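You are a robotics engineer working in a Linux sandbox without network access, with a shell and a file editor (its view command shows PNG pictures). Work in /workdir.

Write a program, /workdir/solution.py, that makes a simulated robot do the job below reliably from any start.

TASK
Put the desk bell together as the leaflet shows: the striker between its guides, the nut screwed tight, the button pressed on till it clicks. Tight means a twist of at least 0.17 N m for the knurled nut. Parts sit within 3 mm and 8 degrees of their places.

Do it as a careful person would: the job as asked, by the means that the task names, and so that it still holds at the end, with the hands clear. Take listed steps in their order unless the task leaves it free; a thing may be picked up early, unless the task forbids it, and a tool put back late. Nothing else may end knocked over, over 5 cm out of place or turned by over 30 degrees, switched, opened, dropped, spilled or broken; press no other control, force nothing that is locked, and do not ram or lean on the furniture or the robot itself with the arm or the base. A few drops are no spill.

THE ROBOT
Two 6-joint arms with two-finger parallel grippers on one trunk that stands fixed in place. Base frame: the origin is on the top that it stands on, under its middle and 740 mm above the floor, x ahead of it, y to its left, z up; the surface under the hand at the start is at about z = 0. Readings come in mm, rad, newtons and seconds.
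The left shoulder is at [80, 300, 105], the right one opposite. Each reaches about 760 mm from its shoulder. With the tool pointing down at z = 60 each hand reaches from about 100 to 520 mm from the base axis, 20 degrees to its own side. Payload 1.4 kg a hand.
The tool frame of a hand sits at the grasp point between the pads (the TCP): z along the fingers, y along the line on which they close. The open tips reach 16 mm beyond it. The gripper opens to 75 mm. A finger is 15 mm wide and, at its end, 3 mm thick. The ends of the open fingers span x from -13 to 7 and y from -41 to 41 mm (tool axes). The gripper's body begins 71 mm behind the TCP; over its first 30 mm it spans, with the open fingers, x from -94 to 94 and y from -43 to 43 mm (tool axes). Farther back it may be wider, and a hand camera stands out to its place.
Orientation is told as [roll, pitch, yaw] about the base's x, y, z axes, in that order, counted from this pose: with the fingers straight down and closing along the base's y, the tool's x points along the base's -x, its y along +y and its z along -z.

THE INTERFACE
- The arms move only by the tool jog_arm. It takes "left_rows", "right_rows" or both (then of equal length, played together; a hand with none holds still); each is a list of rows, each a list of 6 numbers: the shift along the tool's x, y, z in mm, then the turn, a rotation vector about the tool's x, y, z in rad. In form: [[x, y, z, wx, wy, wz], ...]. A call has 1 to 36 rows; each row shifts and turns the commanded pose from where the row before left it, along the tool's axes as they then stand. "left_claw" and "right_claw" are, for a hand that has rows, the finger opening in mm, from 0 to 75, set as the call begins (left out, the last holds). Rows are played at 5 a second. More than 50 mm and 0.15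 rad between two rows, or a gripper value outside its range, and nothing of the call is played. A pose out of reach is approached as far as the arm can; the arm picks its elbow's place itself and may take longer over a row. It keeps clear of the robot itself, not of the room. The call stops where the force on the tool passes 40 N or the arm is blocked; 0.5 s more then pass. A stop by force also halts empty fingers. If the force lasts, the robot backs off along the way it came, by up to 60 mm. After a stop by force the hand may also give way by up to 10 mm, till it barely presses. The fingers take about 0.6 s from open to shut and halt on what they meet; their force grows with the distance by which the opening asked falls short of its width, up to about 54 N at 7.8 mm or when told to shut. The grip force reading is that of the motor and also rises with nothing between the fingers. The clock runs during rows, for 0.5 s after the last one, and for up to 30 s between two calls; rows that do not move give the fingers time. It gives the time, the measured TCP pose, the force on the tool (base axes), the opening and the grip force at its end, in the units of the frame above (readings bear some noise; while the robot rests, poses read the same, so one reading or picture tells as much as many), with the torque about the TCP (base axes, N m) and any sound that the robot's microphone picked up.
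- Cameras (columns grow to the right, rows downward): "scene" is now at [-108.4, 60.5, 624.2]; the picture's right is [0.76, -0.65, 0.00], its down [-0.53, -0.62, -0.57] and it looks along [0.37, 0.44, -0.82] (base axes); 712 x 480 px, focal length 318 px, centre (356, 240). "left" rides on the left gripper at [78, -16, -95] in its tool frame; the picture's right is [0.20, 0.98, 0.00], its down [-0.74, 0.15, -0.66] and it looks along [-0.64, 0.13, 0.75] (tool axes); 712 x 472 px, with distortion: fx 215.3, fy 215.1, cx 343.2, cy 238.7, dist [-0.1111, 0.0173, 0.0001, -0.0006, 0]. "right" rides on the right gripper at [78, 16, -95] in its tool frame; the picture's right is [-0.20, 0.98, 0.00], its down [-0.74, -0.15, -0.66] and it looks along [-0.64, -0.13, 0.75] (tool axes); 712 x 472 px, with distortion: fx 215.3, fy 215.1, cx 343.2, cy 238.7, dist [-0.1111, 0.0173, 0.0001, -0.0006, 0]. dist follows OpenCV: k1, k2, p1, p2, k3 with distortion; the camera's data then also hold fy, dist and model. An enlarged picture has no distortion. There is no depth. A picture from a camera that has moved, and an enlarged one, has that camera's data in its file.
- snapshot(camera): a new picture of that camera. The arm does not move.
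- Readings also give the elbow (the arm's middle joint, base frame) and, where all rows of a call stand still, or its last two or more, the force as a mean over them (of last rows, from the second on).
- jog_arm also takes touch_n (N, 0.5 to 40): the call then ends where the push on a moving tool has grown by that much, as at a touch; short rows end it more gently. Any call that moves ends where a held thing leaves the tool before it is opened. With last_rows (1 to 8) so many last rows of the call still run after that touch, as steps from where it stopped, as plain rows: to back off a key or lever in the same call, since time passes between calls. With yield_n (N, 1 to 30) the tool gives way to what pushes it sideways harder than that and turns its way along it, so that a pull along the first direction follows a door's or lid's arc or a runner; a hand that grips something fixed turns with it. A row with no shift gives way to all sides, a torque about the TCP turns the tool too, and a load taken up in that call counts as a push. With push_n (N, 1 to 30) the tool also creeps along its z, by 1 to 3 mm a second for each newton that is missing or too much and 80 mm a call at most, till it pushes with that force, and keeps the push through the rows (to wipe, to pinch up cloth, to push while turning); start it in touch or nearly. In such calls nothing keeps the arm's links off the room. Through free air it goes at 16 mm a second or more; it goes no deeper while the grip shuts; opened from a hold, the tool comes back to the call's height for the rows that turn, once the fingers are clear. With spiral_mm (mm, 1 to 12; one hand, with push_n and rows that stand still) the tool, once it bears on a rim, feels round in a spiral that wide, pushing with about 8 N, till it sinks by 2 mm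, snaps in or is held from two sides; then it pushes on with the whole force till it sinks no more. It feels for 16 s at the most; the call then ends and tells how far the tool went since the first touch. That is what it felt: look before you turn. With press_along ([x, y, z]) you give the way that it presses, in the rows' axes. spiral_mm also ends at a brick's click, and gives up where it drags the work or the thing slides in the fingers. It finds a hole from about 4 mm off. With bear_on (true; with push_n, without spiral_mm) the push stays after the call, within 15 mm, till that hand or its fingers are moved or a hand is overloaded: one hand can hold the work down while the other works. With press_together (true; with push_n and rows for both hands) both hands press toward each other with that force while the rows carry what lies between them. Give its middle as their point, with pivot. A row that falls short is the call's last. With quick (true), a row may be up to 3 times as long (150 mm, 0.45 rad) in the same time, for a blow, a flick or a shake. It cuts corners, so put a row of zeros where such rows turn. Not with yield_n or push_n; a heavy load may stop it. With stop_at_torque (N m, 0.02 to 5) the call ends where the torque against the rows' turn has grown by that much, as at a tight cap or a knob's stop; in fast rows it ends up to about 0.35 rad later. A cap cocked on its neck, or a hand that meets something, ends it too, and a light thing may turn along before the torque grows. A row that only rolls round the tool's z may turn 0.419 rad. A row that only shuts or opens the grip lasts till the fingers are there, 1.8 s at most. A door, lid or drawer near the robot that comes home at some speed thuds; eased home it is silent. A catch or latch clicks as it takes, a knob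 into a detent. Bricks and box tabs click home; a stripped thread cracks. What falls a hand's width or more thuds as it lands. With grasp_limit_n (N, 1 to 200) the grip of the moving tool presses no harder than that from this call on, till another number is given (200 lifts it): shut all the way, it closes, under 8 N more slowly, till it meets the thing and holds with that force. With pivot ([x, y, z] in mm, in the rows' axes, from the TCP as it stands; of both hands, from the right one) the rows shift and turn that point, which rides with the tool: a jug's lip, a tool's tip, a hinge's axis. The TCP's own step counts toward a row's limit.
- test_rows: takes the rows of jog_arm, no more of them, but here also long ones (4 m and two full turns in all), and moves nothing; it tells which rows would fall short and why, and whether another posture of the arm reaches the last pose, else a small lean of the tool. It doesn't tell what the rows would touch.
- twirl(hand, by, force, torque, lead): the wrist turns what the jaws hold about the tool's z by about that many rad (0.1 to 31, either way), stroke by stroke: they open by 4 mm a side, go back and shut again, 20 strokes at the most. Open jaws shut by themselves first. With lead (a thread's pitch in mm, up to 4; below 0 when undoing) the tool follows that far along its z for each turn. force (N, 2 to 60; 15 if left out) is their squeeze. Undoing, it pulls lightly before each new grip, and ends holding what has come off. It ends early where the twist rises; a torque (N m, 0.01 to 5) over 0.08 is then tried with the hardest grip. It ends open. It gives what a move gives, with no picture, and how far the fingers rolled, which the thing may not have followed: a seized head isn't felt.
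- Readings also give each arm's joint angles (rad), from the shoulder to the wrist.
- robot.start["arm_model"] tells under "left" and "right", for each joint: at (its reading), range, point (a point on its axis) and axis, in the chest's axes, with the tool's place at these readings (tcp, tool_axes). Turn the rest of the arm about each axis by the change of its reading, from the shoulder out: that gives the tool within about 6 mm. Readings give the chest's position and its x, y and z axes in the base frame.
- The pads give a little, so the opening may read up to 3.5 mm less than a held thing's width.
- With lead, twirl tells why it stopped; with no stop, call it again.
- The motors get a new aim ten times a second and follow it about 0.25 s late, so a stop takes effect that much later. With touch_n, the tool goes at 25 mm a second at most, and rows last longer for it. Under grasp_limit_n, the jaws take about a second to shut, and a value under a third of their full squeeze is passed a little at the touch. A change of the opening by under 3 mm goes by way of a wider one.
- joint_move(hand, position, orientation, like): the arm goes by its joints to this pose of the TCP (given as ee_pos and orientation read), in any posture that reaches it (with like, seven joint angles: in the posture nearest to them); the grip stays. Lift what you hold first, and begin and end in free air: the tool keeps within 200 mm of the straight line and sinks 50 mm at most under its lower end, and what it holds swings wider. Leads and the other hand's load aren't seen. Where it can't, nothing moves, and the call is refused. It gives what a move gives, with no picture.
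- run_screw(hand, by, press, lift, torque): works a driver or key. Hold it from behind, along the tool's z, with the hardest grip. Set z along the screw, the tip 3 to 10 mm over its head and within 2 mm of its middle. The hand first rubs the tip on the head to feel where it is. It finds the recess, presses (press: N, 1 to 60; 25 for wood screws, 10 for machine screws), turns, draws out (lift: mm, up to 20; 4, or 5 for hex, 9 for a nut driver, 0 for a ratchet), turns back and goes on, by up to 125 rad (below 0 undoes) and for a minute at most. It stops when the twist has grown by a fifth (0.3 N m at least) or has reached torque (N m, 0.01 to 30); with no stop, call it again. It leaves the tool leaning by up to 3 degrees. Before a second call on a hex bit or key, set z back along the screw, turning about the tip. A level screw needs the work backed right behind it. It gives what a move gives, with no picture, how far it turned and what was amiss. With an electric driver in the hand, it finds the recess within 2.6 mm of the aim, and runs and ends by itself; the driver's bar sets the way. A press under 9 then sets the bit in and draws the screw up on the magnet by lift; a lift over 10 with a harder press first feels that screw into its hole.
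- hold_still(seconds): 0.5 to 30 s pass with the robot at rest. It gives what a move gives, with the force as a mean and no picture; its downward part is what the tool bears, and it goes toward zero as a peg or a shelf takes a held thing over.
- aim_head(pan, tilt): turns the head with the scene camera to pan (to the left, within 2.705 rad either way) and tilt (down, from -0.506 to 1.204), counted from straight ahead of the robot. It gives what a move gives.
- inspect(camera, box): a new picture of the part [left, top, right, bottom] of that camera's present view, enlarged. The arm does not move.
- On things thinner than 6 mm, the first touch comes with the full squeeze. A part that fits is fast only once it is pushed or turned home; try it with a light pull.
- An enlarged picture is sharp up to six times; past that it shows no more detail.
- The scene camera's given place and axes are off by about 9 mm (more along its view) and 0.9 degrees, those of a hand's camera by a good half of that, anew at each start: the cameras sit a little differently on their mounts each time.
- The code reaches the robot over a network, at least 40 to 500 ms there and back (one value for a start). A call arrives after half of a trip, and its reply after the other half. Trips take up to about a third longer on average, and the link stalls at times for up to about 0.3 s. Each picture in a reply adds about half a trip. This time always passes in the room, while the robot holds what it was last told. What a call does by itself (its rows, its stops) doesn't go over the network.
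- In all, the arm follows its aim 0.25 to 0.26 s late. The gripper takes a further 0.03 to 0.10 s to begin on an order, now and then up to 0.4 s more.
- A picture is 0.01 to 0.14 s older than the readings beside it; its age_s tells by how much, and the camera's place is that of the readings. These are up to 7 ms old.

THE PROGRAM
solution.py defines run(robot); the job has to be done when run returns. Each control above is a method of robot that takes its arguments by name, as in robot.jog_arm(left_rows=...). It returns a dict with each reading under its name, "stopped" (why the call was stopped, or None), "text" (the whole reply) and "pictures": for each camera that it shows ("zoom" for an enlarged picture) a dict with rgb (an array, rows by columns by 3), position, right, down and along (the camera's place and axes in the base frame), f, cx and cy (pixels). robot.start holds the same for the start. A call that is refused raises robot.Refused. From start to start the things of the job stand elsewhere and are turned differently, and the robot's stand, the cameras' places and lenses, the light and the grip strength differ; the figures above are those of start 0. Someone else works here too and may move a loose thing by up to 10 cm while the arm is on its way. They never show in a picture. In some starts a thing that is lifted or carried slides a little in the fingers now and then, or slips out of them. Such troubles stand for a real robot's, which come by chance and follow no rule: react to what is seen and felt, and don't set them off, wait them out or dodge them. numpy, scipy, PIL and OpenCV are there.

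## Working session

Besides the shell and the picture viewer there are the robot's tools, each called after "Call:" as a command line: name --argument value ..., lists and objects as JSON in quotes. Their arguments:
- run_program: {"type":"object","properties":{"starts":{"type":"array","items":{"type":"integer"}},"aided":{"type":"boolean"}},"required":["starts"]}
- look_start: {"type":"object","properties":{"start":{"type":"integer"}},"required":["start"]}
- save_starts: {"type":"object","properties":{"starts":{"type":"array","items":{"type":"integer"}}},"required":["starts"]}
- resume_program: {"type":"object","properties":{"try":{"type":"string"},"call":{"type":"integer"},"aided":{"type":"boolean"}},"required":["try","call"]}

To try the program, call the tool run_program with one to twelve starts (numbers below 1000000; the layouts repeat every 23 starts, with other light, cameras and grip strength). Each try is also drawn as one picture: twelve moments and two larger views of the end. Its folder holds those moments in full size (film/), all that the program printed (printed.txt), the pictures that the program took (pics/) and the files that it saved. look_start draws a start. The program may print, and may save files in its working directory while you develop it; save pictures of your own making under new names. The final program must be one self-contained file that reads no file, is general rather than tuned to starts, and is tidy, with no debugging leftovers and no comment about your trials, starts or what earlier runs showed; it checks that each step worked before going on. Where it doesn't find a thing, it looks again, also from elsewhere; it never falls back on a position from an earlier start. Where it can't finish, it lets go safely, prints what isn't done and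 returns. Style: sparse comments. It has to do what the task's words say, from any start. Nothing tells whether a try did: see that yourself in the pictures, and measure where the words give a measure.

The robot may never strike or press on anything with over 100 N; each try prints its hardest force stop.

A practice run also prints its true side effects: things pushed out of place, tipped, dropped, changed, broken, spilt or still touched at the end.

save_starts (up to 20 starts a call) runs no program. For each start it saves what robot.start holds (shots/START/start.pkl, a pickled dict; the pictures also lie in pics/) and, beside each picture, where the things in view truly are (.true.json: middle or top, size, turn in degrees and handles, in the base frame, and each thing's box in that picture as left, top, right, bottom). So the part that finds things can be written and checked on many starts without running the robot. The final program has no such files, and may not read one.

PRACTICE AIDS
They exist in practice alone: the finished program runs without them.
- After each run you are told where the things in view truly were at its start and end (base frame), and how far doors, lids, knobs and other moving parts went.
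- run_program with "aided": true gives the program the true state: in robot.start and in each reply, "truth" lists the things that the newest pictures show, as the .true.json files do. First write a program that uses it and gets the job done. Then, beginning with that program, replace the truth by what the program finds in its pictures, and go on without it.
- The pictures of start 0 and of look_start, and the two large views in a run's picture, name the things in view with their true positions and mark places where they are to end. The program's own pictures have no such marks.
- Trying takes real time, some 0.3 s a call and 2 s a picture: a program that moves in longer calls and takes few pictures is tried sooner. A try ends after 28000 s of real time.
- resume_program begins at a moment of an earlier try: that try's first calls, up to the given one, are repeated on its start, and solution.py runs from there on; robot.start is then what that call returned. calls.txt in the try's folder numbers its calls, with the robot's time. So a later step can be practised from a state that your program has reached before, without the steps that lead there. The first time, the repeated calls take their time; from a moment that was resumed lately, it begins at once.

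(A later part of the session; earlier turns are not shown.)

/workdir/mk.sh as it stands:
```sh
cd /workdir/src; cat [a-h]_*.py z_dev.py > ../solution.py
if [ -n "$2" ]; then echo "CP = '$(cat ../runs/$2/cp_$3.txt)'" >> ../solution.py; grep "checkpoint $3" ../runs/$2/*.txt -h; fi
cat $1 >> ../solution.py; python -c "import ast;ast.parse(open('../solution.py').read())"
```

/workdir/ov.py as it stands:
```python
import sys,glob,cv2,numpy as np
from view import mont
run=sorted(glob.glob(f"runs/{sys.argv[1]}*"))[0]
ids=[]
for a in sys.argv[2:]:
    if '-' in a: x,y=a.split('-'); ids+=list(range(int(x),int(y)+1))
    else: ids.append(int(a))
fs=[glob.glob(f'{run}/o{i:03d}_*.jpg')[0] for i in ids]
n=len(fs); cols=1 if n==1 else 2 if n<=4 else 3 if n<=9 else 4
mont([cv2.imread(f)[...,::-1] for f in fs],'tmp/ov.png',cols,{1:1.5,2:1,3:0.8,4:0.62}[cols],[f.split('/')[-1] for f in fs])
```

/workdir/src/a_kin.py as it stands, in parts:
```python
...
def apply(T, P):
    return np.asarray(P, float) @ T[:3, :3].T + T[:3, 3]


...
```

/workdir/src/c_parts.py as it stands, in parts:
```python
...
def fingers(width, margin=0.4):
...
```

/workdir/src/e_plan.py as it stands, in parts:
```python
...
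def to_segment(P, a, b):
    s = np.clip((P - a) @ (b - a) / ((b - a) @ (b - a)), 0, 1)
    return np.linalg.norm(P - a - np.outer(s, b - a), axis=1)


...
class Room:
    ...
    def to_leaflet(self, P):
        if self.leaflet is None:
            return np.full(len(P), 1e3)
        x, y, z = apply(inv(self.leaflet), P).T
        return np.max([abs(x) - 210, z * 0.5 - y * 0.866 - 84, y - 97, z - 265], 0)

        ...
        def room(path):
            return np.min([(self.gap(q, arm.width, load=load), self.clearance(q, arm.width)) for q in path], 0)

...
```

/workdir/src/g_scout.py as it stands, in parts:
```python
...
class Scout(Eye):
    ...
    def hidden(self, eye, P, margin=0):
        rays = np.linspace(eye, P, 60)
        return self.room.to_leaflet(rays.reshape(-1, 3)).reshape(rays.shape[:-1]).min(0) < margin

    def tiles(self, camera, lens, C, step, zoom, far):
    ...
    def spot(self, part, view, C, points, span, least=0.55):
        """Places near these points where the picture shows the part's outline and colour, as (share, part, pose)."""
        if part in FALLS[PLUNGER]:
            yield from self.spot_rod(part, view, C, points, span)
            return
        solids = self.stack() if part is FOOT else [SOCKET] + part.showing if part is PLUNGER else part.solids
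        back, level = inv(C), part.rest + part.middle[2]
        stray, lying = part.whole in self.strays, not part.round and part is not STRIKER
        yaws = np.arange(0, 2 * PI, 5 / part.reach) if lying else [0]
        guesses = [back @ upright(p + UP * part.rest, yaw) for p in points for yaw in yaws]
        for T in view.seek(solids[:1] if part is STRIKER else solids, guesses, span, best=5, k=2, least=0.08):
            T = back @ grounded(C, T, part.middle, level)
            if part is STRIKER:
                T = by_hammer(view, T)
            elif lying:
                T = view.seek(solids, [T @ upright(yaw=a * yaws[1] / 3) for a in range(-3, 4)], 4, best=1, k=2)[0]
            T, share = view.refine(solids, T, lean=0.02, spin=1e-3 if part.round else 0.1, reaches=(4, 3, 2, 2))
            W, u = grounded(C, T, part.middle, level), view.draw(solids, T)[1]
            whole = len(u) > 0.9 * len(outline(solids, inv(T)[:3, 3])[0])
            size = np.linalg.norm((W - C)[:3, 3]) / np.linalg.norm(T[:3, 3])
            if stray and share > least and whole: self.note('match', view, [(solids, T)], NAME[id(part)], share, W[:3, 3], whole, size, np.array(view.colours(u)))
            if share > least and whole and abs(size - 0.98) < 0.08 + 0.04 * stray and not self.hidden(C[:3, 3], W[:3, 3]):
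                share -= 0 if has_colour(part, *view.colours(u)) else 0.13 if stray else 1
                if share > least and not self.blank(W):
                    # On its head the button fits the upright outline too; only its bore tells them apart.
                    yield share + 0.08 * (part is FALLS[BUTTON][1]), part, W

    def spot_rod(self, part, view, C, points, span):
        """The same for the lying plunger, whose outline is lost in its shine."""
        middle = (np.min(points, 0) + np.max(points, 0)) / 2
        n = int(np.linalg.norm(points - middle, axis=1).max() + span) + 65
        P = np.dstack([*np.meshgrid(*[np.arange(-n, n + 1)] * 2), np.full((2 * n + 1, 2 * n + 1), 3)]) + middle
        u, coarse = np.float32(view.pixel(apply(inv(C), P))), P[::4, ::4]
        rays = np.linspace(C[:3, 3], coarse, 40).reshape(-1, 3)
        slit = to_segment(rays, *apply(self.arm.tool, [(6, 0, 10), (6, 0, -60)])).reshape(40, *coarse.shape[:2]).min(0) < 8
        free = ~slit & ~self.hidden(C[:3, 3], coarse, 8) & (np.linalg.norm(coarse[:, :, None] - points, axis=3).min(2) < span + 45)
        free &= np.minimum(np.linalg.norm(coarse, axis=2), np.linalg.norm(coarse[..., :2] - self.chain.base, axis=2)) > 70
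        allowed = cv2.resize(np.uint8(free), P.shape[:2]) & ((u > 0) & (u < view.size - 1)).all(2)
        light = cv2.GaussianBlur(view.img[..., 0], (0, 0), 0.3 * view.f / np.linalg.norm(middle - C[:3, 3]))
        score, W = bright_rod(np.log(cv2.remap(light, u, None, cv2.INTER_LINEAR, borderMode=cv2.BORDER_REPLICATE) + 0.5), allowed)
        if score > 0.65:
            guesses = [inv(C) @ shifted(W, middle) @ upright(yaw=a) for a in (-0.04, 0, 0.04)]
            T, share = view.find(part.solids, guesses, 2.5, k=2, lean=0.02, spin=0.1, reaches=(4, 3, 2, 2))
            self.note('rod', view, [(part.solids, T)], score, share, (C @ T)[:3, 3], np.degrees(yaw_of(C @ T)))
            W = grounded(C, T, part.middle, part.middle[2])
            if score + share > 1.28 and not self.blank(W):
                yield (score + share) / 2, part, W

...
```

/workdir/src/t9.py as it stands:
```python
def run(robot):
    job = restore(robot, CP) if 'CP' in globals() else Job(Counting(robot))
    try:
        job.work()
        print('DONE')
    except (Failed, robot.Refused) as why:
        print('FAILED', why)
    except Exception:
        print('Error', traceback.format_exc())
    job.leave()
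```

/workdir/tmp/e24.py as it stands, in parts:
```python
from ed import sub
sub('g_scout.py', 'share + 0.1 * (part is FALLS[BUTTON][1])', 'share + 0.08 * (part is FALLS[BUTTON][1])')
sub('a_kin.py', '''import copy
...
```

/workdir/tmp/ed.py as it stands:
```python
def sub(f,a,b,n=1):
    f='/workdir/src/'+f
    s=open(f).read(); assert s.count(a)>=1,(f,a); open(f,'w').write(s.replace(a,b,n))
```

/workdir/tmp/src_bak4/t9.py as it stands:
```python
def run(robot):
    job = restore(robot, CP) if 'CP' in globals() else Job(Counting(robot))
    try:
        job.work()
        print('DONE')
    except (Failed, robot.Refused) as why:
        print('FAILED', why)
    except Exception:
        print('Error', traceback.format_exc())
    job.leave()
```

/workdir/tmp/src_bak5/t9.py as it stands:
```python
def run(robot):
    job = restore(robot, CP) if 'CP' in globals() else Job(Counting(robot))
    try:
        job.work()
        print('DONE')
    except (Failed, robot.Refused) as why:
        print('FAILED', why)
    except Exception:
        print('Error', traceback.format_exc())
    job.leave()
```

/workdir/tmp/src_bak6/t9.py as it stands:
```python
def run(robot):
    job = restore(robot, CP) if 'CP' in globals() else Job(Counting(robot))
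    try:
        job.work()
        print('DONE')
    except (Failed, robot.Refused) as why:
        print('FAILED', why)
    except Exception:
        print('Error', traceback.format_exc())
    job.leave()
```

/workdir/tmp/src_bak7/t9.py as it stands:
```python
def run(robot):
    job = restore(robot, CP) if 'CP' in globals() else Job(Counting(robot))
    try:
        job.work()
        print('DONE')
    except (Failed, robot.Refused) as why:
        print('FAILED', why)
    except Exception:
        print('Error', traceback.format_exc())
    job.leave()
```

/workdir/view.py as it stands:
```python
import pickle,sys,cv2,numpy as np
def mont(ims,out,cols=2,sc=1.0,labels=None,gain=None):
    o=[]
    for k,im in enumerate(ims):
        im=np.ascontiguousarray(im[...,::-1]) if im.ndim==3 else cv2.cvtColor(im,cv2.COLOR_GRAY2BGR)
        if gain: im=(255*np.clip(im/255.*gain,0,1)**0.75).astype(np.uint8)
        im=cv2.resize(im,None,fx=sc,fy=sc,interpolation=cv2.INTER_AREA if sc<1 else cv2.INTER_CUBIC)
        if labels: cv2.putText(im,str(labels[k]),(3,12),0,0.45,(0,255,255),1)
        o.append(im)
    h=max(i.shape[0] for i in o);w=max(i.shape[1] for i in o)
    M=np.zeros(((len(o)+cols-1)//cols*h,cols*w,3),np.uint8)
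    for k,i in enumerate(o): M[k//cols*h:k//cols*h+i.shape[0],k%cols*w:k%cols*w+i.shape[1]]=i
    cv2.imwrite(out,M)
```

```bash
cd /workdir && sed -n 198,262p runs/070_start429/log.txt | cut -c1-200; ls runs/070_start429 runs/070_start429/film; cat runs/070_start429/printed.txt | tail -5
```

```text
 413.5 miss [0.7  0.13 0.53] -0.103
 413.5 before [-0.73  0.11  0.54]
 417.2 shut 24.200 16.100
 417.2 [123] held nut 0.783 d [ 0.45 -0.05  0.08] [-0.04 -0.1   0.  ] y -0.141 scale 1.002
 420.4 [124] held nut 0.842 d [0.04 0.03 0.1 ] [-0.    0.07  0.  ] y -0.158 scale 1.001
 428.8 [125] held nut 0.848 d [-0.07 -0.03 -0.07] [-0.04 -0.07  0.  ] y -0.118 scale 0.999
 428.8 [126] foot 0.804 True [329.11 261.94   0.01] -42.069 moved [ 0.97  2.17 -0.01] sur 0.640 scale 1.000
 432.1 [127] held nut 0.844 d [0.03 0.01 0.02] [-0.01 -0.05 -0.  ] y -0.135 scale 1.000
 432.1 [128] foot 0.796 True [329.04 262.16   0.03] -42.069 moved [-0.07  0.23  0.02] sur 1.276 scale 1.002
 432.1 aside [ 0.17 -0.94] gap 5.304 lean [-0.1  -0.17]
 436.2 centred [-0.06  0.03]
 436.2 [129] held nut 0.838 d [0.   0.   0.01] [ 0.04  0.02 -0.  ] y -0.135 scale 1.000
 436.2 [130] foot 0.779 True [329.12 262.26   0.04] -42.069 moved [0.09 0.1  0.01] sur 1.872 scale 1.001
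 436.2 aside [0.04 0.28] gap 4.928 lean [-0.05  0.23]
 438.5 [131] held nut 0.787 d [ 0.06 -0.02  0.05] [-0.02 -0.22  0.  ] y -0.114 scale 1.001
 438.5 [132] foot 0.689 True [328.78 262.41   0.05] -42.069 moved [-0.34  0.15  0.01] sur 3.572 scale 1.001
 438.5 entered [-0.12 -0.49 -6.81] [-2.1, 0.4, -1.1]
 438.5 [133] held nut 0.783 d [0.08 0.01 0.1 ] [ 0.12 -0.13 -0.  ] y -0.115 scale 1.001
 438.5 [134] foot 0.689 True [328.85 262.48   0.05] -42.069 moved [0.07 0.07 0.  ] sur 1.017 scale 1.000
 438.5 seated [-0.22 -0.5  48.21] 45.000 [-2.1, 0.4, -1.1]
 444.0 [135] foot 0.742 True [328.83 262.24   0.05] -42.069 moved [-0.02 -0.24  0.01] sur 5.864 scale 0.998
 444.0 [136] on bell nut 0.786 [-0.22 -0.17 45.01] [ 0.13 -0.59 44.09] [ 0.23 -0.   -0.  ]
 452.5 [137] foot 0.760 True [328.89 261.95   0.01] -42.069 moved [ 0.06 -0.29 -0.05] sur 2.939 scale 0.999
 452.5 [138] foot 0.769 True [328.89 261.95   0.  ] -42.069 moved [ 0.   -0.01 -0.01] sur 0.234 scale 0.999
 452.5 [139] on bell nut 0.815 [ 0.09 -0.1  43.97] [-0.22 -0.38 44.77] [-0.39  0.29 -0.  ]
 452.5 AGAIN the nut does not sit right
 457.0 grip nutover 0.720 25.000 False [ 0.14 -0.48  2.57  0.34  1.57 -0.01]
 460.5 [140] nut 0.839 True [326.3  260.93  42.97] 171.680 moved [-2.59 -1.01 -1.01] sur 0.000 scale 1.000
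 463.3 [141] nut 0.847 True [326.29 260.66  42.86] 171.680 moved [-0.01 -0.27 -0.11] sur 1.473 scale 1.002
 466.1 [142] nut 0.874 True [326.36 260.71  42.76] 171.680 moved [ 0.07  0.05 -0.1 ] sur 0.165 scale 1.000
 466.1 miss [-1.05  0.35  0.61] 0.195
 466.1 before [ 1.11 -0.2   0.61]
 469.8 shut 23.500 16.200
 469.8 [143] held nut 0.865 d [ 0.13 -1.03  0.63] [ 0.5  -0.86 -0.  ] y -0.107 scale 1.002
 472.9 [144] held nut 0.889 d [-0.39  0.03 -0.07] [-0.01 -0.    0.  ] y -0.135 scale 0.997
 481.9 [145] held nut 0.935 d [-0.18 -0.03 -0.03] [ 0.01  0.06 -0.  ] y -0.126 scale 0.999
 490.3 AGAIN the nut had to be stood up
 502.8 [146] match nut0 0.564 [318.63 363.72   0.  ] True 0.962 [-0.53  1.19  0.23  0.19]
 502.8 [147] match nut0 0.570 [318.59 363.75   0.  ] True 0.957 [-0.5   1.2   0.23  0.19]
 502.8 [148] match nut0 0.562 [318.63 363.71   0.  ] True 0.961 [-0.53  1.19  0.23  0.19]
 502.8 [149] match nut0 0.572 [318.6  363.75   0.  ] True 0.957 [-0.5   1.2   0.23  0.19]
 502.8 [150] match nut0 0.824 [517.3  416.99   0.  ] True 1.125 [ 1.26 -0.08 -0.02  0.19]
 502.8 [151] match nut0 0.850 [497.48 411.55   0.  ] True 1.035 [0.32 0.45 0.19 0.17]
 502.8 [152] match nut0 0.798 [479.59 406.64   0.  ] True 0.941 [0.23 0.58 0.24 0.17]
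 502.8 [153] match nut0 0.719 [516.88 416.95   0.  ] True 1.098 [ 1.27 -0.11 -0.02  0.21]
 502.8 [154] match nut0 0.784 [476.45 405.76   0.  ] True 0.936 [0.27 0.55 0.23 0.17]
 502.8 [155] match nut0 0.703 [444.4 397.4   0. ] True 0.957 [0.26 0.52 0.18 0.24]
 502.8 [156] match nut0 0.709 [524.79 430.99   0.  ] True 0.983 [-0.02  0.    0.    0.15]
 502.8 found left nut0 0.850 [497.48 411.55   0.  ] -75.716
 528.5 identify []
 528.5 AGAIN the nut is not to be made out
 534.2 [157] match nut0 0.573 [318.38 365.16   0.  ] True 0.971 [-0.52  1.16  0.24  0.18]
 534.2 [158] match nut0 0.553 [318.65 365.16   0.  ] True 0.963 [-0.52  1.16  0.23  0.18]
 534.2 [159] match nut0 0.551 [318.78 365.22   0.  ] True 0.953 [-0.5   1.16  0.22  0.18]
 534.2 [160] match nut0 0.817 [514.29 416.08   0.  ] True 1.134 [ 1.26 -0.1  -0.04  0.21]
 534.2 [161] match nut0 0.708 [517.55 417.15   0.  ] True 1.120 [ 1.26 -0.1  -0.03  0.21]
 534.2 [162] match nut0 0.825 [499.7  412.01   0.  ] True 1.061 [ 1.05 -0.06 -0.02  0.19]
 534.2 [163] match nut0 0.798 [475.81 405.49   0.  ] True 0.947 [0.26 0.58 0.24 0.19]
 534.2 [164] match nut0 0.730 [493.14 410.26   0.  ] True 1.047 [0.32 0.51 0.2  0.16]
 534.2 [165] match nut0 0.614 [317.66 365.11   0.  ] True 0.970 [-0.51  1.16  0.25  0.17]
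 534.2 [166] match nut0 0.708 [440.25 396.6    0.  ] True 1.044 [0.26 0.52 0.19 0.23]
 534.2 [167] match nut0 0.734 [435.99 395.35  -0.  ] True 1.037 [0.23 0.51 0.18 0.25]
 534.2 found left nut0 0.798 [475.81 405.49   0.  ] 104.535
 550.3 [168] match nut0 0.408 [492.04 396.88   0.  ] True 1.011 [0.01 0.24 0.19 0.44]
 559.1 identify []
runs/070_start429:
calls.txt
cp_beforebutton.txt
cp_beforegong.txt
cp_beforenut.txt
cp_beforeplunger.txt
cp_beforespacer.txt
cp_beforestriker.txt
cp_beforewasher.txt
film
film.png
fits.pkl
log.txt
o001_leaflet.jpg
o002_leaflet.jpg
o003_fingers.jpg
o004_foot.jpg
o005_foot.jpg
o006_foot.jpg
o007_foot.jpg
o008_foot.jpg
o009_foot.jpg
o010_foot.jpg
o011_striker.jpg
o012_striker.jpg
o013_striker.jpg
o014_striker.jpg
o015_striker.jpg
o016_striker.jpg
o017_striker.jpg
o018_held_striker.jpg
o019_held_striker.jpg
o020_held_striker.jpg
o021_foot.jpg
o022_held_striker.jpg
o023_foot.jpg
o024_held_striker.jpg
o025_foot.jpg
o026_held_striker.jpg
o027_foot.jpg
o028_held_striker.jpg
o029_foot.jpg
o030_held_striker.jpg
o031_foot.jpg
o032_foot.jpg
o033_on_bell_striker.jpg
o034_spacer.jpg
o035_spacer.jpg
o036_spacer.jpg
o037_spacer.jpg
o038_spacer.jpg
o039_held_spacer.jpg
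o040_held_spacer.jpg
o041_held_spacer.jpg
o042_foot.jpg
o043_held_spacer.jpg
o044_foot.jpg
o045_held_spacer.jpg
o046_foot.jpg
o047_held_spacer.jpg
o048_foot.jpg
o049_held_spacer.jpg
o050_foot.jpg
o051_held_spacer.jpg
o052_foot.jpg
o053_held_spacer.jpg
o054_foot.jpg
o055_foot.jpg
o056_on_bell_spacer.jpg
o057_washer.jpg
o058_washer.jpg
o059_washer.jpg
o060_washer.jpg
o061_held_washer.jpg
o062_held_washer.jpg
o063_held_washer.jpg
o064_foot.jpg
o065_held_washer.jpg
o066_foot.jpg
o067_held_washer.jpg
o068_foot.jpg
o069_held_washer.jpg
o070_foot.jpg
o071_held_washer.jpg
o072_foot.jpg
o073_held_washer.jpg
o074_foot.jpg
o075_foot.jpg
o076_on_bell_washer.jpg
o077_gong.jpg
o078_gong.jpg
o079_gong.jpg
o080_gong.jpg
o081_gong.jpg
o082_gong.jpg
o083_gong.jpg
o084_held_gong.jpg
o085_held_gong.jpg
o086_held_gong.jpg
o087_foot.jpg
o088_held_gong.jpg
o089_foot.jpg
o090_held_gong.jpg
o091_foot.jpg
o092_held_gong.jpg
o093_foot.jpg
o094_held_gong.jpg
o095_foot.jpg
o096_foot.jpg
o097_on_bell_gong.jpg
o098_nut.jpg
o099_nut.jpg
o100_nut.jpg
o101_nut.jpg
o102_held_nut.jpg
o103_held_nut.jpg
o104_match.jpg
o105_match.jpg
o106_match.jpg
o107_match.jpg
o108_match.jpg
o109_match.jpg
o110_match.jpg
o111_match.jpg
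o112_match.jpg
o113_match.jpg
o114_match.jpg
o115_match.jpg
o116_match.jpg
o117_match.jpg
o118_nut.jpg
o119_nut.jpg
o120_nut.jpg
o121_nut.jpg
o122_nut.jpg
o123_held_nut.jpg
o124_held_nut.jpg
o125_held_nut.jpg
o126_foot.jpg
o127_held_nut.jpg
o128_foot.jpg
o129_held_nut.jpg
o130_foot.jpg
o131_held_nut.jpg
o132_foot.jpg
o133_held_nut.jpg
o134_foot.jpg
o135_foot.jpg
o136_on_bell_nut.jpg
o137_foot.jpg
o138_foot.jpg
o139_on_bell_nut.jpg
o140_nut.jpg
o141_nut.jpg
o142_nut.jpg
o143_held_nut.jpg
o144_held_nut.jpg
o145_held_nut.jpg
o146_match.jpg
o147_match.jpg
o148_match.jpg
o149_match.jpg
o150_match.jpg
o151_match.jpg
o152_match.jpg
o153_match.jpg
o154_match.jpg
o155_match.jpg
o156_match.jpg
o157_match.jpg
o158_match.jpg
o159_match.jpg
o160_match.jpg
o161_match.jpg
o162_match.jpg
o163_match.jpg
o164_match.jpg
o165_match.jpg
o166_match.jpg
o167_match.jpg
o168_match.jpg
o169_match.jpg
o170_match.jpg
o171_match.jpg
o172_match.jpg
o173_match.jpg
o174_match.jpg
o175_match.jpg
o176_match.jpg
o177_match.jpg
o178_match.jpg
o179_match.jpg
o180_match.jpg
o181_match.jpg
o182_match.jpg
o183_match.jpg
o184_match.jpg
o185_match.jpg
o186_match.jpg
o187_match.jpg
o188_match.jpg
o189_match.jpg
o190_match.jpg
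o191_match.jpg
o192_match.jpg
o193_match.jpg
o194_match.jpg
o195_match.jpg
o196_match.jpg
o197_match.jpg
o198_match.jpg
o199_match.jpg
o200_match.jpg
o201_match.jpg
o202_match.jpg
o203_match.jpg
o204_match.jpg
o205_match.jpg
o206_match.jpg
o207_match.jpg
o208_match.jpg
o209_match.jpg
o210_nut.jpg
o211_nut.jpg
o212_nut.jpg
o213_match.jpg
o214_match.jpg
o215_match.jpg
o216_match.jpg
o217_match.jpg
o218_match.jpg
o219_match.jpg
o220_match.jpg
o221_match.jpg
o222_match.jpg
o223_match.jpg
o224_match.jpg
o225_match.jpg
o226_match.jpg
o227_match.jpg
o228_match.jpg
o229_match.jpg
o230_match.jpg
o231_nut.jpg
o232_nut.jpg
o233_nut.jpg
o234_match.jpg
o235_match.jpg
o236_match.jpg
o237_match.jpg
o238_match.jpg
o239_match.jpg
o240_match.jpg
o241_match.jpg
o242_match.jpg
o243_match.jpg
o244_match.jpg
o245_match.jpg
o246_match.jpg
o247_match.jpg
o248_match.jpg
o249_match.jpg
o250_match.jpg
o251_match.jpg
o252_match.jpg
o253_match.jpg
o254_match.jpg
o255_match.jpg
o256_match.jpg
o257_match.jpg
o258_match.jpg
o259_match.jpg
o260_match.jpg
o261_match.jpg
o262_nut.jpg
o263_nut.jpg
o264_nut.jpg
o265_nut.jpg
o266_held_nut.jpg
o267_held_nut.jpg
o268_held_nut.jpg
o269_match.jpg
o270_match.jpg
o271_match.jpg
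o272_match.jpg
o273_match.jpg
o274_match.jpg
o275_match.jpg
o276_match.jpg
o277_match.jpg
o278_match.jpg
o279_match.jpg
o280_nut.jpg
o281_nut.jpg
o282_nut.jpg
o283_nut.jpg
o284_held_nut.jpg
o285_held_nut.jpg
o286_held_nut.jpg
o287_foot.jpg
o288_held_nut.jpg
o289_foot.jpg
o290_held_nut.jpg
o291_foot.jpg
o292_held_nut.jpg
o293_foot.jpg
o294_held_nut.jpg
o295_foot.jpg
o296_foot.jpg
o297_on_bell_nut.jpg
o298_foot.jpg
o299_foot.jpg
o300_foot.jpg
o301_on_bell_nut.jpg
o302_foot.jpg
o303_foot.jpg
o304_on_bell_nut.jpg
o305_foot.jpg
o306_foot.jpg
o307_on_bell_nut.jpg
o308_foot.jpg
o309_foot.jpg
o310_on_bell_nut.jpg
o311_foot.jpg
o312_foot.jpg
o313_on_bell_nut.jpg
o314_foot.jpg
o315_foot.jpg
o316_on_bell_nut.jpg
o317_foot.jpg
o318_foot.jpg
o319_on_bell_nut.jpg
o320_foot.jpg
o321_on_bell_nut.jpg
o322_plunger.jpg
o323_plunger.jpg
o324_plunger.jpg
o325_plunger.jpg
o326_plunger.jpg
o327_plunger.jpg
o328_held_plunger.jpg
o329_held_plunger.jpg
o330_foot.jpg
o331_held_plunger.jpg
o332_foot.jpg
o333_held_plunger.jpg
o334_foot.jpg
o335_held_plunger.jpg
o336_foot.jpg
o337_held_plunger.jpg
o338_foot.jpg
o339_held_plunger.jpg
o340_foot.jpg
o341_foot.jpg
o342_on_bell_plunger.jpg
o343_button.jpg
o344_button.jpg
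o345_button.jpg
o346_button.jpg
o347_button.jpg
o348_button.jpg
o349_button.jpg
o350_button.jpg
o351_held_button.jpg
o352_held_button.jpg
o353_held_button.jpg
o354_foot.jpg
o355_held_button.jpg
o356_foot.jpg
o357_held_button.jpg
o358_foot.jpg
o359_held_button.jpg
o360_foot.jpg
o361_held_button.jpg
o362_foot.jpg
o363_held_button.jpg
o364_foot.jpg
o365_held_button.jpg
o366_foot.jpg
o367_held_button.jpg
o368_foot.jpg
o369_held_button.jpg
o370_foot.jpg
o371_held_button.jpg
o372_foot.jpg
o373_foot.jpg
o374_on_bell_button.jpg
pics
printed.txt
solution.py

runs/070_start429/film:
00_0s.png
01_48s.png
02_95s.png
03_136s.png
04_213s.png
05_331s.png
06_507s.png
07_659s.png
08_819s.png
09_960s.png
10_1189s.png
11_1442s.png
DONE
```

```bash
cd /workdir && ./py ov.py 070_start429 146 150 151 152 155 165 && cat tmp/x6.out
```

```text
(no output)
```

View /workdir/tmp/ov.png

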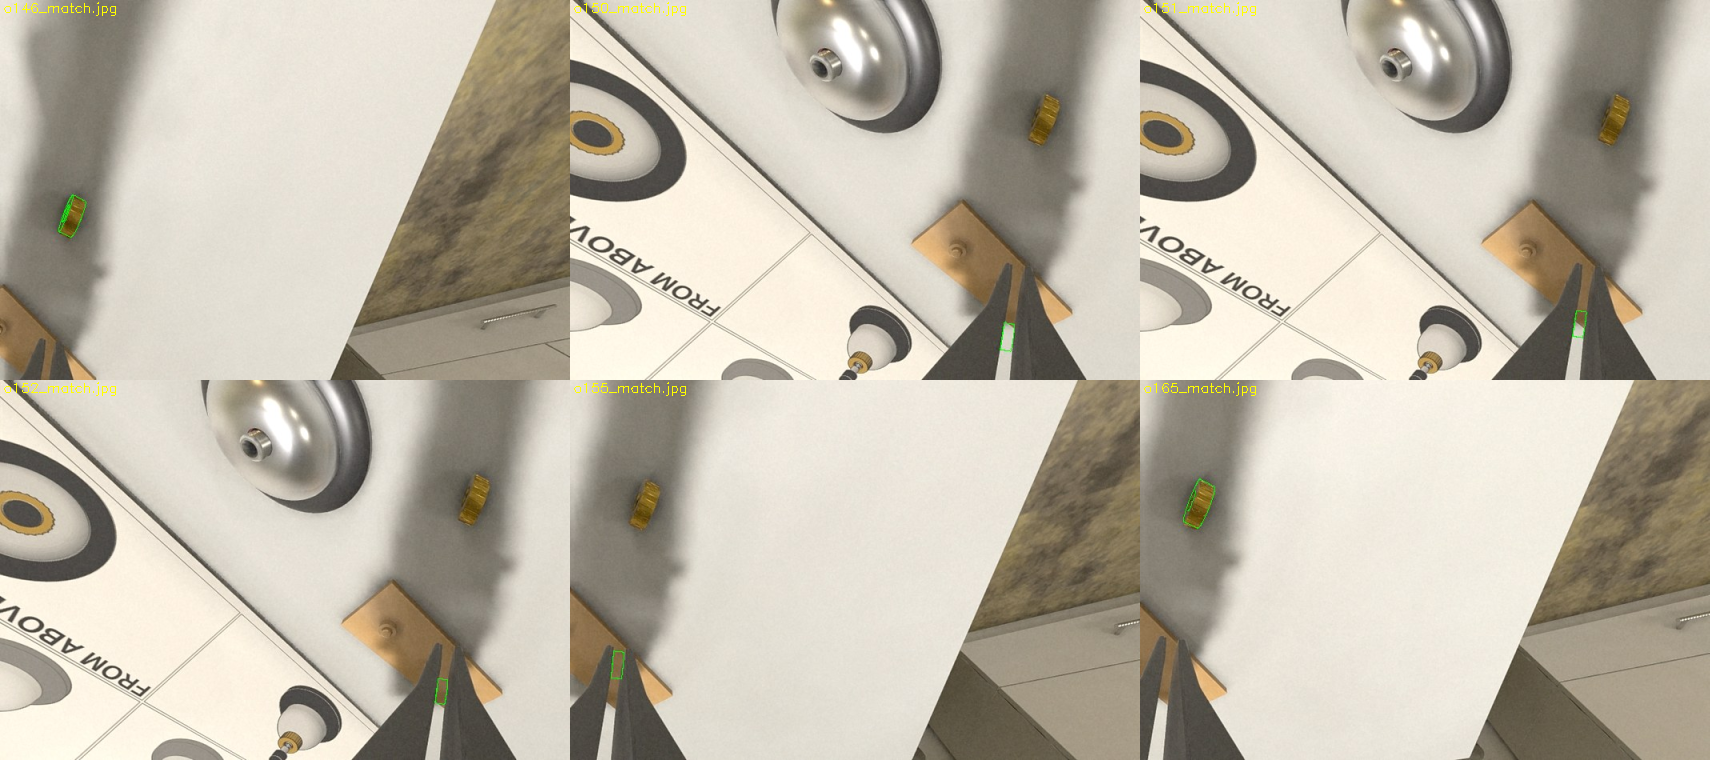

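```bash
cd /workdir && cat > tmp/e30.py <<'EOF'
from ed import sub
sub('g_scout.py', '''        rays = np.linspace(eye, P, 60)
        return self.room.to_leaflet(rays.reshape(-1, 3)).reshape(rays.shape[:-1]).min(0) < margin
''', '''        """Whether these points lie behind the leaflet, or behind the slit between the fingers."""
        rays, slit = np.linspace(eye, P, 60), apply(self.arm.tool, [(6, 0, 10), (6, 0, -60)])
        X = rays.reshape(-1, 3)
        return ((self.room.to_leaflet(X) < margin) | (to_segment(X, *slit) < 8)).reshape(rays.shape[:-1]).any(0)
''')
sub('g_scout.py', '''        rays = np.linspace(C[:3, 3], coarse, 40).reshape(-1, 3)
        slit = to_segment(rays, *apply(self.arm.tool, [(6, 0, 10), (6, 0, -60)])).reshape(40, *coarse.shape[:2]).min(0) < 8
        free = ~slit & ~self.hidden(''', '''        free = ~self.hidden(''')
sub('g_scout.py', "not self.hidden(C[:3, 3], W[:3, 3]):", "not self.hidden(C[:3, 3], apply(W, part.middle)):")
EOF
./py tmp/e30.py; sleep 200; cat tmp/x6.out | cut -c1-160
```

```text
(no output)
```

```bash
cd /workdir && sleep 45; cat tmp/x6.out | cut -c1-160; pgrep -fa x6
```

```text
striker 328 [0.73 0.72] [0.58 0.26]
spacer 243 [0.79 0.77] [0.65 0.21]
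washer 247 [0.67 0.66] [0.6  0.19]
gong 249 [0.81 0.79] [0.72 0.17]
nut 260 [0.82 0.8 ] [0.7  0.28]
plunger 220 [0.69 0.68] [0.49 0.4 ]
button 353 [0.74 0.71] [0.49 0.33]
061_start400 30 striker True 0.66 0.64 [ 0.07  0.28 -0.61] [2.97 0.83 1.89]
061_start401 25 striker True 0.59 0.59 [-0.08  0.   -0.17] [ 0.09  0.04 -0.01]
061_start401 36 striker True 0.55 0.55 [-0.16 -0.08 -0.35] [-0.32  0.17 -0.2 ]
061_start401 40 striker True 0.55 0.54 [-0.02 -0.01 -0.06] [ 0.04 -0.01  0.06]
061_start401 162 plunger False 0.59 0.55 [2.14 0.31 2.13] [-0.07  0.65 -0.  ]
061_start405 149 plunger False 0.43 0.43 [0.07 0.02 0.1 ] [0.   0.02 0.  ]
061_start405 150 plunger True 0.59 0.59 [0. 0. 0.] [0. 0. 0.]
061_start406 138 plunger False 0.63 0.60 [1.22 0.15 1.16] [ 0.06 -0.33  0.  ]
061_start407 247 button False 0.76 0.71 [0.48 0.26 2.14] [ 0.06 -0.09 -0.  ]
061_start408 142 plunger False 0.67 0.67 [1.83 0.31 0.9 ] [ 0.35 -1.81 -0.  ]
061_start408 143 plunger False 0.71 0.68 [2.14 0.37 2.  ] [ 0.15 -0.29  0.  ]
061_start408 147 plunger False 0.70 0.69 [3.07 0.52 2.35] [ 0.21 -0.34 -0.  ]
061_start408 151 plunger False 0.70 0.69 [-2.96 -0.53 -2.09] [-0.2   0.75 -0.  ]
061_start411 142 plunger False 0.53 0.53 [1.07 0.08 1.04] [-0.71 -0.17  0.  ]
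066_start418 150 button False 0.66 0.82 [0.9  0.61 3.2 ] [ 0.2  -0.07 -0.  ]
066_start424 16 striker False 0.77 0.00 [-0.82 -0.06 -0.59] [-0.41 -0.91 -0.31]
066_start424 17 striker False 0.75 0.20 [ 2.68 -1.36 -0.25] [ 0.59 -0.14  0.4 ]
066_start424 20 striker False 0.76 0.00 [-0.25 -0.06 -0.32] [ 0.34  0.09 -0.3 ]
066_start424 22 striker False 0.76 0.24 [1.14 1.31 1.47] [ 0.25  0.21 14.74]
066_start424 24 striker False 0.72 0.26 [ 0.03  0.81 -3.41] [ 0.26  0.25 10.25]
066_start424 26 striker False 0.62 0.00 [-0.15  0.05 -0.35] [ 0.49 -0.21 -0.39]
066_start424 28 striker False 0.69 0.00 [ 0.31 -0.13  0.44] [-0.33 -0.39  0.47]
066_start424 36 spacer False 0.83 0.00 [-0.16  0.41 -0.64] [0.37 0.31 0.  ]
066_start424 37 spacer False 0.78 0.55 [-0.66 -0.07 -6.37] [-0.12 -0.17 -0.  ]
066_start424 38 spacer False 0.79 0.21 [-0.25  0.02 -1.42] [-0.02 -0.01  0.  ]
066_start424 40 spacer False 0.81 0.19 [-0.32  0.21 -0.32] [-0.02  0.1   0.  ]
066_start424 42 spacer False 0.84 0.00 [-0.01  0.05  0.01] [-0.24  0.04  0.  ]
066_start424 44 spacer False 0.77 0.00 [0.11 0.02 0.21] [ 0.02  0.13 -0.  ]
066_start424 46 spacer False 0.65 0.21 [1.03 0.41 1.86] [ 0.18 -0.51  0.  ]
066_start424 47 spacer False 0.72 0.26 [-0.65 -0.19 -1.98] [ 0.33 -0.32  0.  ]
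066_start424 55 washer False 0.62 0.19 [-0.73  0.51 -0.47] [ 0.67 -0.64  0.  ]
066_start424 56 washer False 0.61 0.00 [ 0.01  0.   -0.04] [ 0.16 -0.25 -0.  ]
066_start424 57 washer False 0.64 0.00 [-0.2  -0.01 -0.17] [ 0.74  0.37 -0.  ]
066_start424 59 washer False 0.61 0.18 [ 0.04  0.2  -0.13] [ 0.4   0.12 -0.  ]
066_start424 61 washer False 0.69 0.18 [ 0.1   0.16 -0.05] [ 0.53  0.05 -0.  ]
066_start424 63 washer False 0.76 0.00 [-0.47 -0.16 -0.72] [0.1  0.14 0.  ]
066_start424 71 gong False 0.82 0.17 [-0.63 -0.63 -0.6 ] [-0.4  -1.08  0.  ]
066_start424 72 gong False 0.80 0.03 [-0.08 -0.37 -0.28] [-0.38 -0.27  0.  ]
066_start424 73 gong False 0.84 0.12 [-0.29 -0.12 -0.09] [-0.15  0.37  0.  ]
066_start424 75 gong False 0.83 0.11 [-0.15 -0.17 -0.48] [-0.47 -0.44 -0.  ]
066_start424 77 gong False 0.79 0.14 [ 0.11  0.11 -0.05] [ 0.27  0.2  -0.  ]
066_start424 79 gong False 0.73 0.14 [0.05 0.07 0.05] [-0.49 -0.22  0.  ]
066_start424 87 nut False 0.85 0.24 [ 0.7   0.62 -1.03] [-0.58 -0.19 -0.  ]
066_start424 88 nut False 0.84 0.34 [ 0.15 -0.09 -0.37] [-0.43 -0.13 -0.  ]
066_start424 89 nut False 0.81 0.21 [ 0.09 -0.03 -0.04] [-0.03  0.3  -0.  ]
066_start424 91 nut False 0.80 0.13 [ 1.26  0.45 -2.24] [-0.2   0.21  0.  ]
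066_start424 93 nut False 0.81 0.16 [-0.38 -0.08 -0.56] [-0.07 -0.01  0.  ]
066_start424 95 nut False 0.79 0.21 [-0.21 -0.05 -0.26] [-0.36  0.37 -0.  ]
066_start424 97 nut False 0.79 0.31 [-0.63 -0.63 -2.49] [ 0.68 -0.54  0.  ]
066_start424 99 nut False 0.78 0.28 [ 0.13 -0.15 -2.64] [ 0.85 -0.08  0.  ]
066_start424 131 plunger False 0.59 0.29 [-0.55 -0.12 -1.74] [-0.58 -0.98 -0.01]
066_start424 132 plunger False 0.69 0.25 [ 0.31 -0.02  0.32] [ 0.39  0.22 -0.  ]
066_start424 134 plunger False 0.66 0.40 [2.3  0.04 1.61] [-2.88  0.66 -0.  ]
066_start424 136 plunger False 0.72 0.32 [1.33 0.71 0.61] [-0.07  0.21 -0.  ]
066_start424 138 plunger False 0.67 0.37 [ 1.23 -0.19  0.4 ] [-1.07  0.5   0.  ]
066_start424 140 plunger False 0.70 0.46 [2.47 0.28 1.61] [-0.03  0.33  0.  ]
070_start428 145 plunger False 0.29 0.47 [-1.6  -0.24 -2.2 ] [-3.08 -0.22  0.01]
070_start428 146 plunger True 0.63 0.63 [-0.92 -0.2  -1.  ] [ 0.09 -0.33 -0.  ]
070_start429 22 striker False 0.73 0.26 [-2.26  1.01  3.04] [  0.66   0.28 -12.58]
070_start429 328 plunger False 0.45 0.41 [ 0.32 -0.09  0.12] [1.62 0.4  0.01]
070_start429 331 plunger False 0.62 0.55 [1.47 0.19 1.66] [ 0.05 -0.26  0.  ]
070_start429 333 plunger False 0.60 0.63 [-0.79 -0.12 -0.93] [ 0.2  -0.23  0.  ]
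070_start433 29 striker False 0.64 0.63 [-0.2  -0.06  0.26] [ 0.25  0.12 -7.37]
070_start433 163 button False 0.39 0.40 [0.27 0.16 0.89] [ 0.17 -0.    0.  ]
070_start433 164 button True 0.69 0.46 [-2.41 -0.35  5.  ] [  1.42 -20.95  -0.41]
070_start433 165 button False 0.63 0.43 [-0.01 -0.03  0.15] [-0.12 -0.    0.  ]
070_start433 168 button False 0.68 0.48 [ 0.67 -1.   -6.34] [ 0.18 -0.59 -0.  ]
070_start433 170 button False 0.74 0.50 [-0.3   0.42  3.17] [0.1  0.28 0.  ]
070_start433 176 button False 0.44 0.32 [-0.01  0.05  0.59] [ 0.02 -0.1  -0.  ]
070_start433 177 button False 0.39 0.27 [-0.01  0.17 -1.32] [ 2.86 -0.13 -0.  ]
070_start433 178 button True 0.46 0.26 [-0.3  -0.98 -2.27] [-2.06  0.71  0.01]
070_start433 180 button False 0.55 0.39 [ 0.43 -1.06  2.18] [ 1.4  -0.93 -0.  ]
070_start433 181 button False 0.57 0.39 [ 0.38 -1.01  0.81] [ 0.47 -0.61 -0.  ]
070_start433 182 button True 0.52 0.34 [-0.07  0.11  0.68] [0.05 0.47 0.  ]
070_start433 184 button False 0.51 0.42 [ 0.36 -0.78  1.8 ] [ 1.05 -0.32 -0.01]
070_start433 185 button False 0.57 0.36 [ 0.3  -0.62  0.69] [ 0.88 -0.6   0.  ]
070_start433 186 button True 0.50 0.45 [-0.29 -1.28  8.08] [ 1.09 -7.59 -0.12]
070_start433 188 button False 0.53 0.40 [-0.54  0.88  5.51] [ 1.35 -0.1   0.  ]
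070_start433 189 button False 0.49 0.36 [ 0.2  -0.34 -1.02] [ 1.42 -0.1   0.  ]
070_start433 190 button True 0.64 0.41 [-0.   -0.01 -0.2 ] [0.2  0.13 0.  ]
070_start433 192 button False 0.46 0.24 [ 0.02 -0.02  0.73] [-0.13  0.06 -0.  ]
070_start433 193 button False 0.62 0.36 [ 0.01 -0.12  0.59] [ 2.13  0.38 -0.  ]
070_start433 195 button False 0.58 0.35 [ 0.04 -0.04 -1.12] [-0.12 -0.12 -0.  ]
070_start433 196 button False 0.56 0.33 [-0.01 -0.01  0.19] [ 0.05 -0.08 -0.  ]
070_start433 197 button True 0.53 0.37 [-0.04  0.03  0.13] [0.29 0.46 0.  ]
070_start433 199 button False 0.54 0.36 [-0.01  0.01  0.71] [1.01 0.11 0.  ]
070_start433 200 button False 0.58 0.36 [-0.02  0.05  0.27] [1.03 0.2  0.  ]
070_start433 201 button True 0.57 0.36 [-0.01 -0.02  0.2 ] [-0.18 -0.1  -0.  ]
070_start433 203 button False 0.58 0.38 [-0.09  0.25 -2.56] [-0.48  0.57  0.  ]
070_start433 204 button False 0.53 0.36 [ 0.4  -1.11 -0.77] [-0.17 -1.05  0.  ]
070_start433 205 button True 0.52 0.33 [ 0.2  -0.41 -0.8 ] [ 0.14 -0.13 -0.  ]
070_start433 207 button False 0.58 0.38 [-0.01  0.    0.38] [ 0.32 -0.01  0.  ]
070_start433 208 button False 0.57 0.41 [ 0.3  -0.62  1.58] [ 0.48 -0.28 -0.  ]
070_start433 209 button True 0.53 0.35 [ 0.   -0.03  0.2 ] [ 0.04 -0.18 -0.  ]
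070_start433 211 button False 0.59 0.39 [ 0.01 -0.04 -0.11] [-0.04 -0.15 -0.  ]
070_start433 213 button False 0.58 0.27 [ 0.75 -1.22 -4.81] [ 0.11 -0.59  0.  ]
070_start433 214 button False 0.41 0.29 [ 0.   -0.04 -0.58] [-0.05  0.    0.  ]
070_start433 215 button True 0.62 0.34 [ 2.59  0.75 -0.19] [ 1.62 -0.95  0.  ]
070_start433 217 button False 0.56 0.36 [-0.    0.01  0.28] [-0.03  0.01  0.  ]
070_start433 218 button False 0.57 0.41 [ 0.   -0.02  0.06] [ 1.08  0.2  -0.  ]
070_start433 219 button True 0.49 0.35 [0.   0.02 0.3 ] [ 0.04  0.08 -0.  ]
070_start433 221 button False 0.56 0.37 [-0.01 -0.07 -0.04] [-0.04  0.13  0.  ]
070_start433 222 button False 0.45 0.31 [-0.01 -0.05 -0.27] [ 0.03  0.05 -0.  ]
070_start433 223 button True 0.55 0.37 [0.02 0.03 0.3 ] [0.6  0.06 0.  ]
070_start433 225 button False 0.53 0.37 [ 0.01 -0.    0.25] [0.01 0.08 0.  ]
070_start433 226 button False 0.51 0.34 [-0.02 -0.01  0.16] [ 0.08  0.17 -0.  ]
070_start433 227 button True 0.54 0.37 [-0.01 -0.05 -0.04] [-0.29  0.22  0.  ]
070_start433 229 button False 0.51 0.33 [0.01 0.01 0.12] [-0.1   0.08  0.  ]
070_start433 230 button False 0.55 0.35 [-0.01  0.06  0.35] [0.15 0.23 0.  ]
070_start433 231 button True 0.53 0.36 [ 0.   -0.    0.08] [0.39 0.1  0.  ]
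070_start433 233 button False 0.53 0.35 [-0.03  0.08  0.14] [ 1.7   0.14 -0.01]
070_start433 234 button False 0.54 0.36 [-0.02  0.02  0.19] [0.05 0.16 0.  ]
070_start433 235 button True 0.53 0.33 [-0.    0.01 -0.25] [ 0.13 -0.09 -0.  ]
070_start433 237 button False 0.49 0.34 [-0.01 -0.03  0.05] [ 0.02 -0.01  0.  ]
070_start433 238 button False 0.54 0.40 [-0.01  0.02  0.33] [-0.05  0.09  0.  ]
070_start433 239 button True 0.52 0.35 [0.01 0.01 0.09] [ 0.3  -0.03  0.  ]
070_start433 241 button False 0.55 0.35 [ 0.   -0.03  0.2 ] [-0.07 -0.05 -0.  ]
070_start433 242 button False 0.52 0.37 [-0.   -0.02  0.21] [-0.05 -0.07  0.  ]
070_start433 243 button True 0.56 0.37 [0.   0.   0.03] [0.15 0.06 0.  ]
070_start433 245 button False 0.50 0.34 [-0.01 -0.05  0.14] [-0.    0.12  0.  ]
070_start433 246 button False 0.50 0.35 [-0.    0.03 -1.06] [ 1.18 -0.1  -0.  ]
070_start433 247 button True 0.56 0.46 [1.68 1.06 8.86] [ 1.76 -0.71 -0.01]
070_start433 249 button False 0.50 0.34 [0.03 0.08 0.75] [ 0.05  0.04 -0.  ]
070_start433 250 button False 0.52 0.35 [-0.03 -0.12 -1.17] [-1.95  0.22  0.01]
070_start433 251 button True 0.61 0.36 [0.04 0.12 0.14] [ 1.71 -0.52 -0.01]
070_start433 282 button False 0.70 0.70 [-1.02 -0.25 -1.26] [ 0.28 -1.48 -0.  ]
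070_start445 143 plunger False 0.63 0.60 [1.28 0.33 2.1 ] [ 0.08  0.43 -0.  ]
070_start445 145 plunger False 0.63 0.63 [0.71 0.2  1.16] [-0.09  0.29 -0.  ]
070_start447 160 button False 0.51 0.55 [0.26 1.18 1.05] [11.19 -0.07 -0.04]
```

```bash
cd /workdir && sh mk.sh t9.py && mkdir -p tmp/src_bak8 && cp src/*.py tmp/src_bak8/
```

```text
(no output)
```

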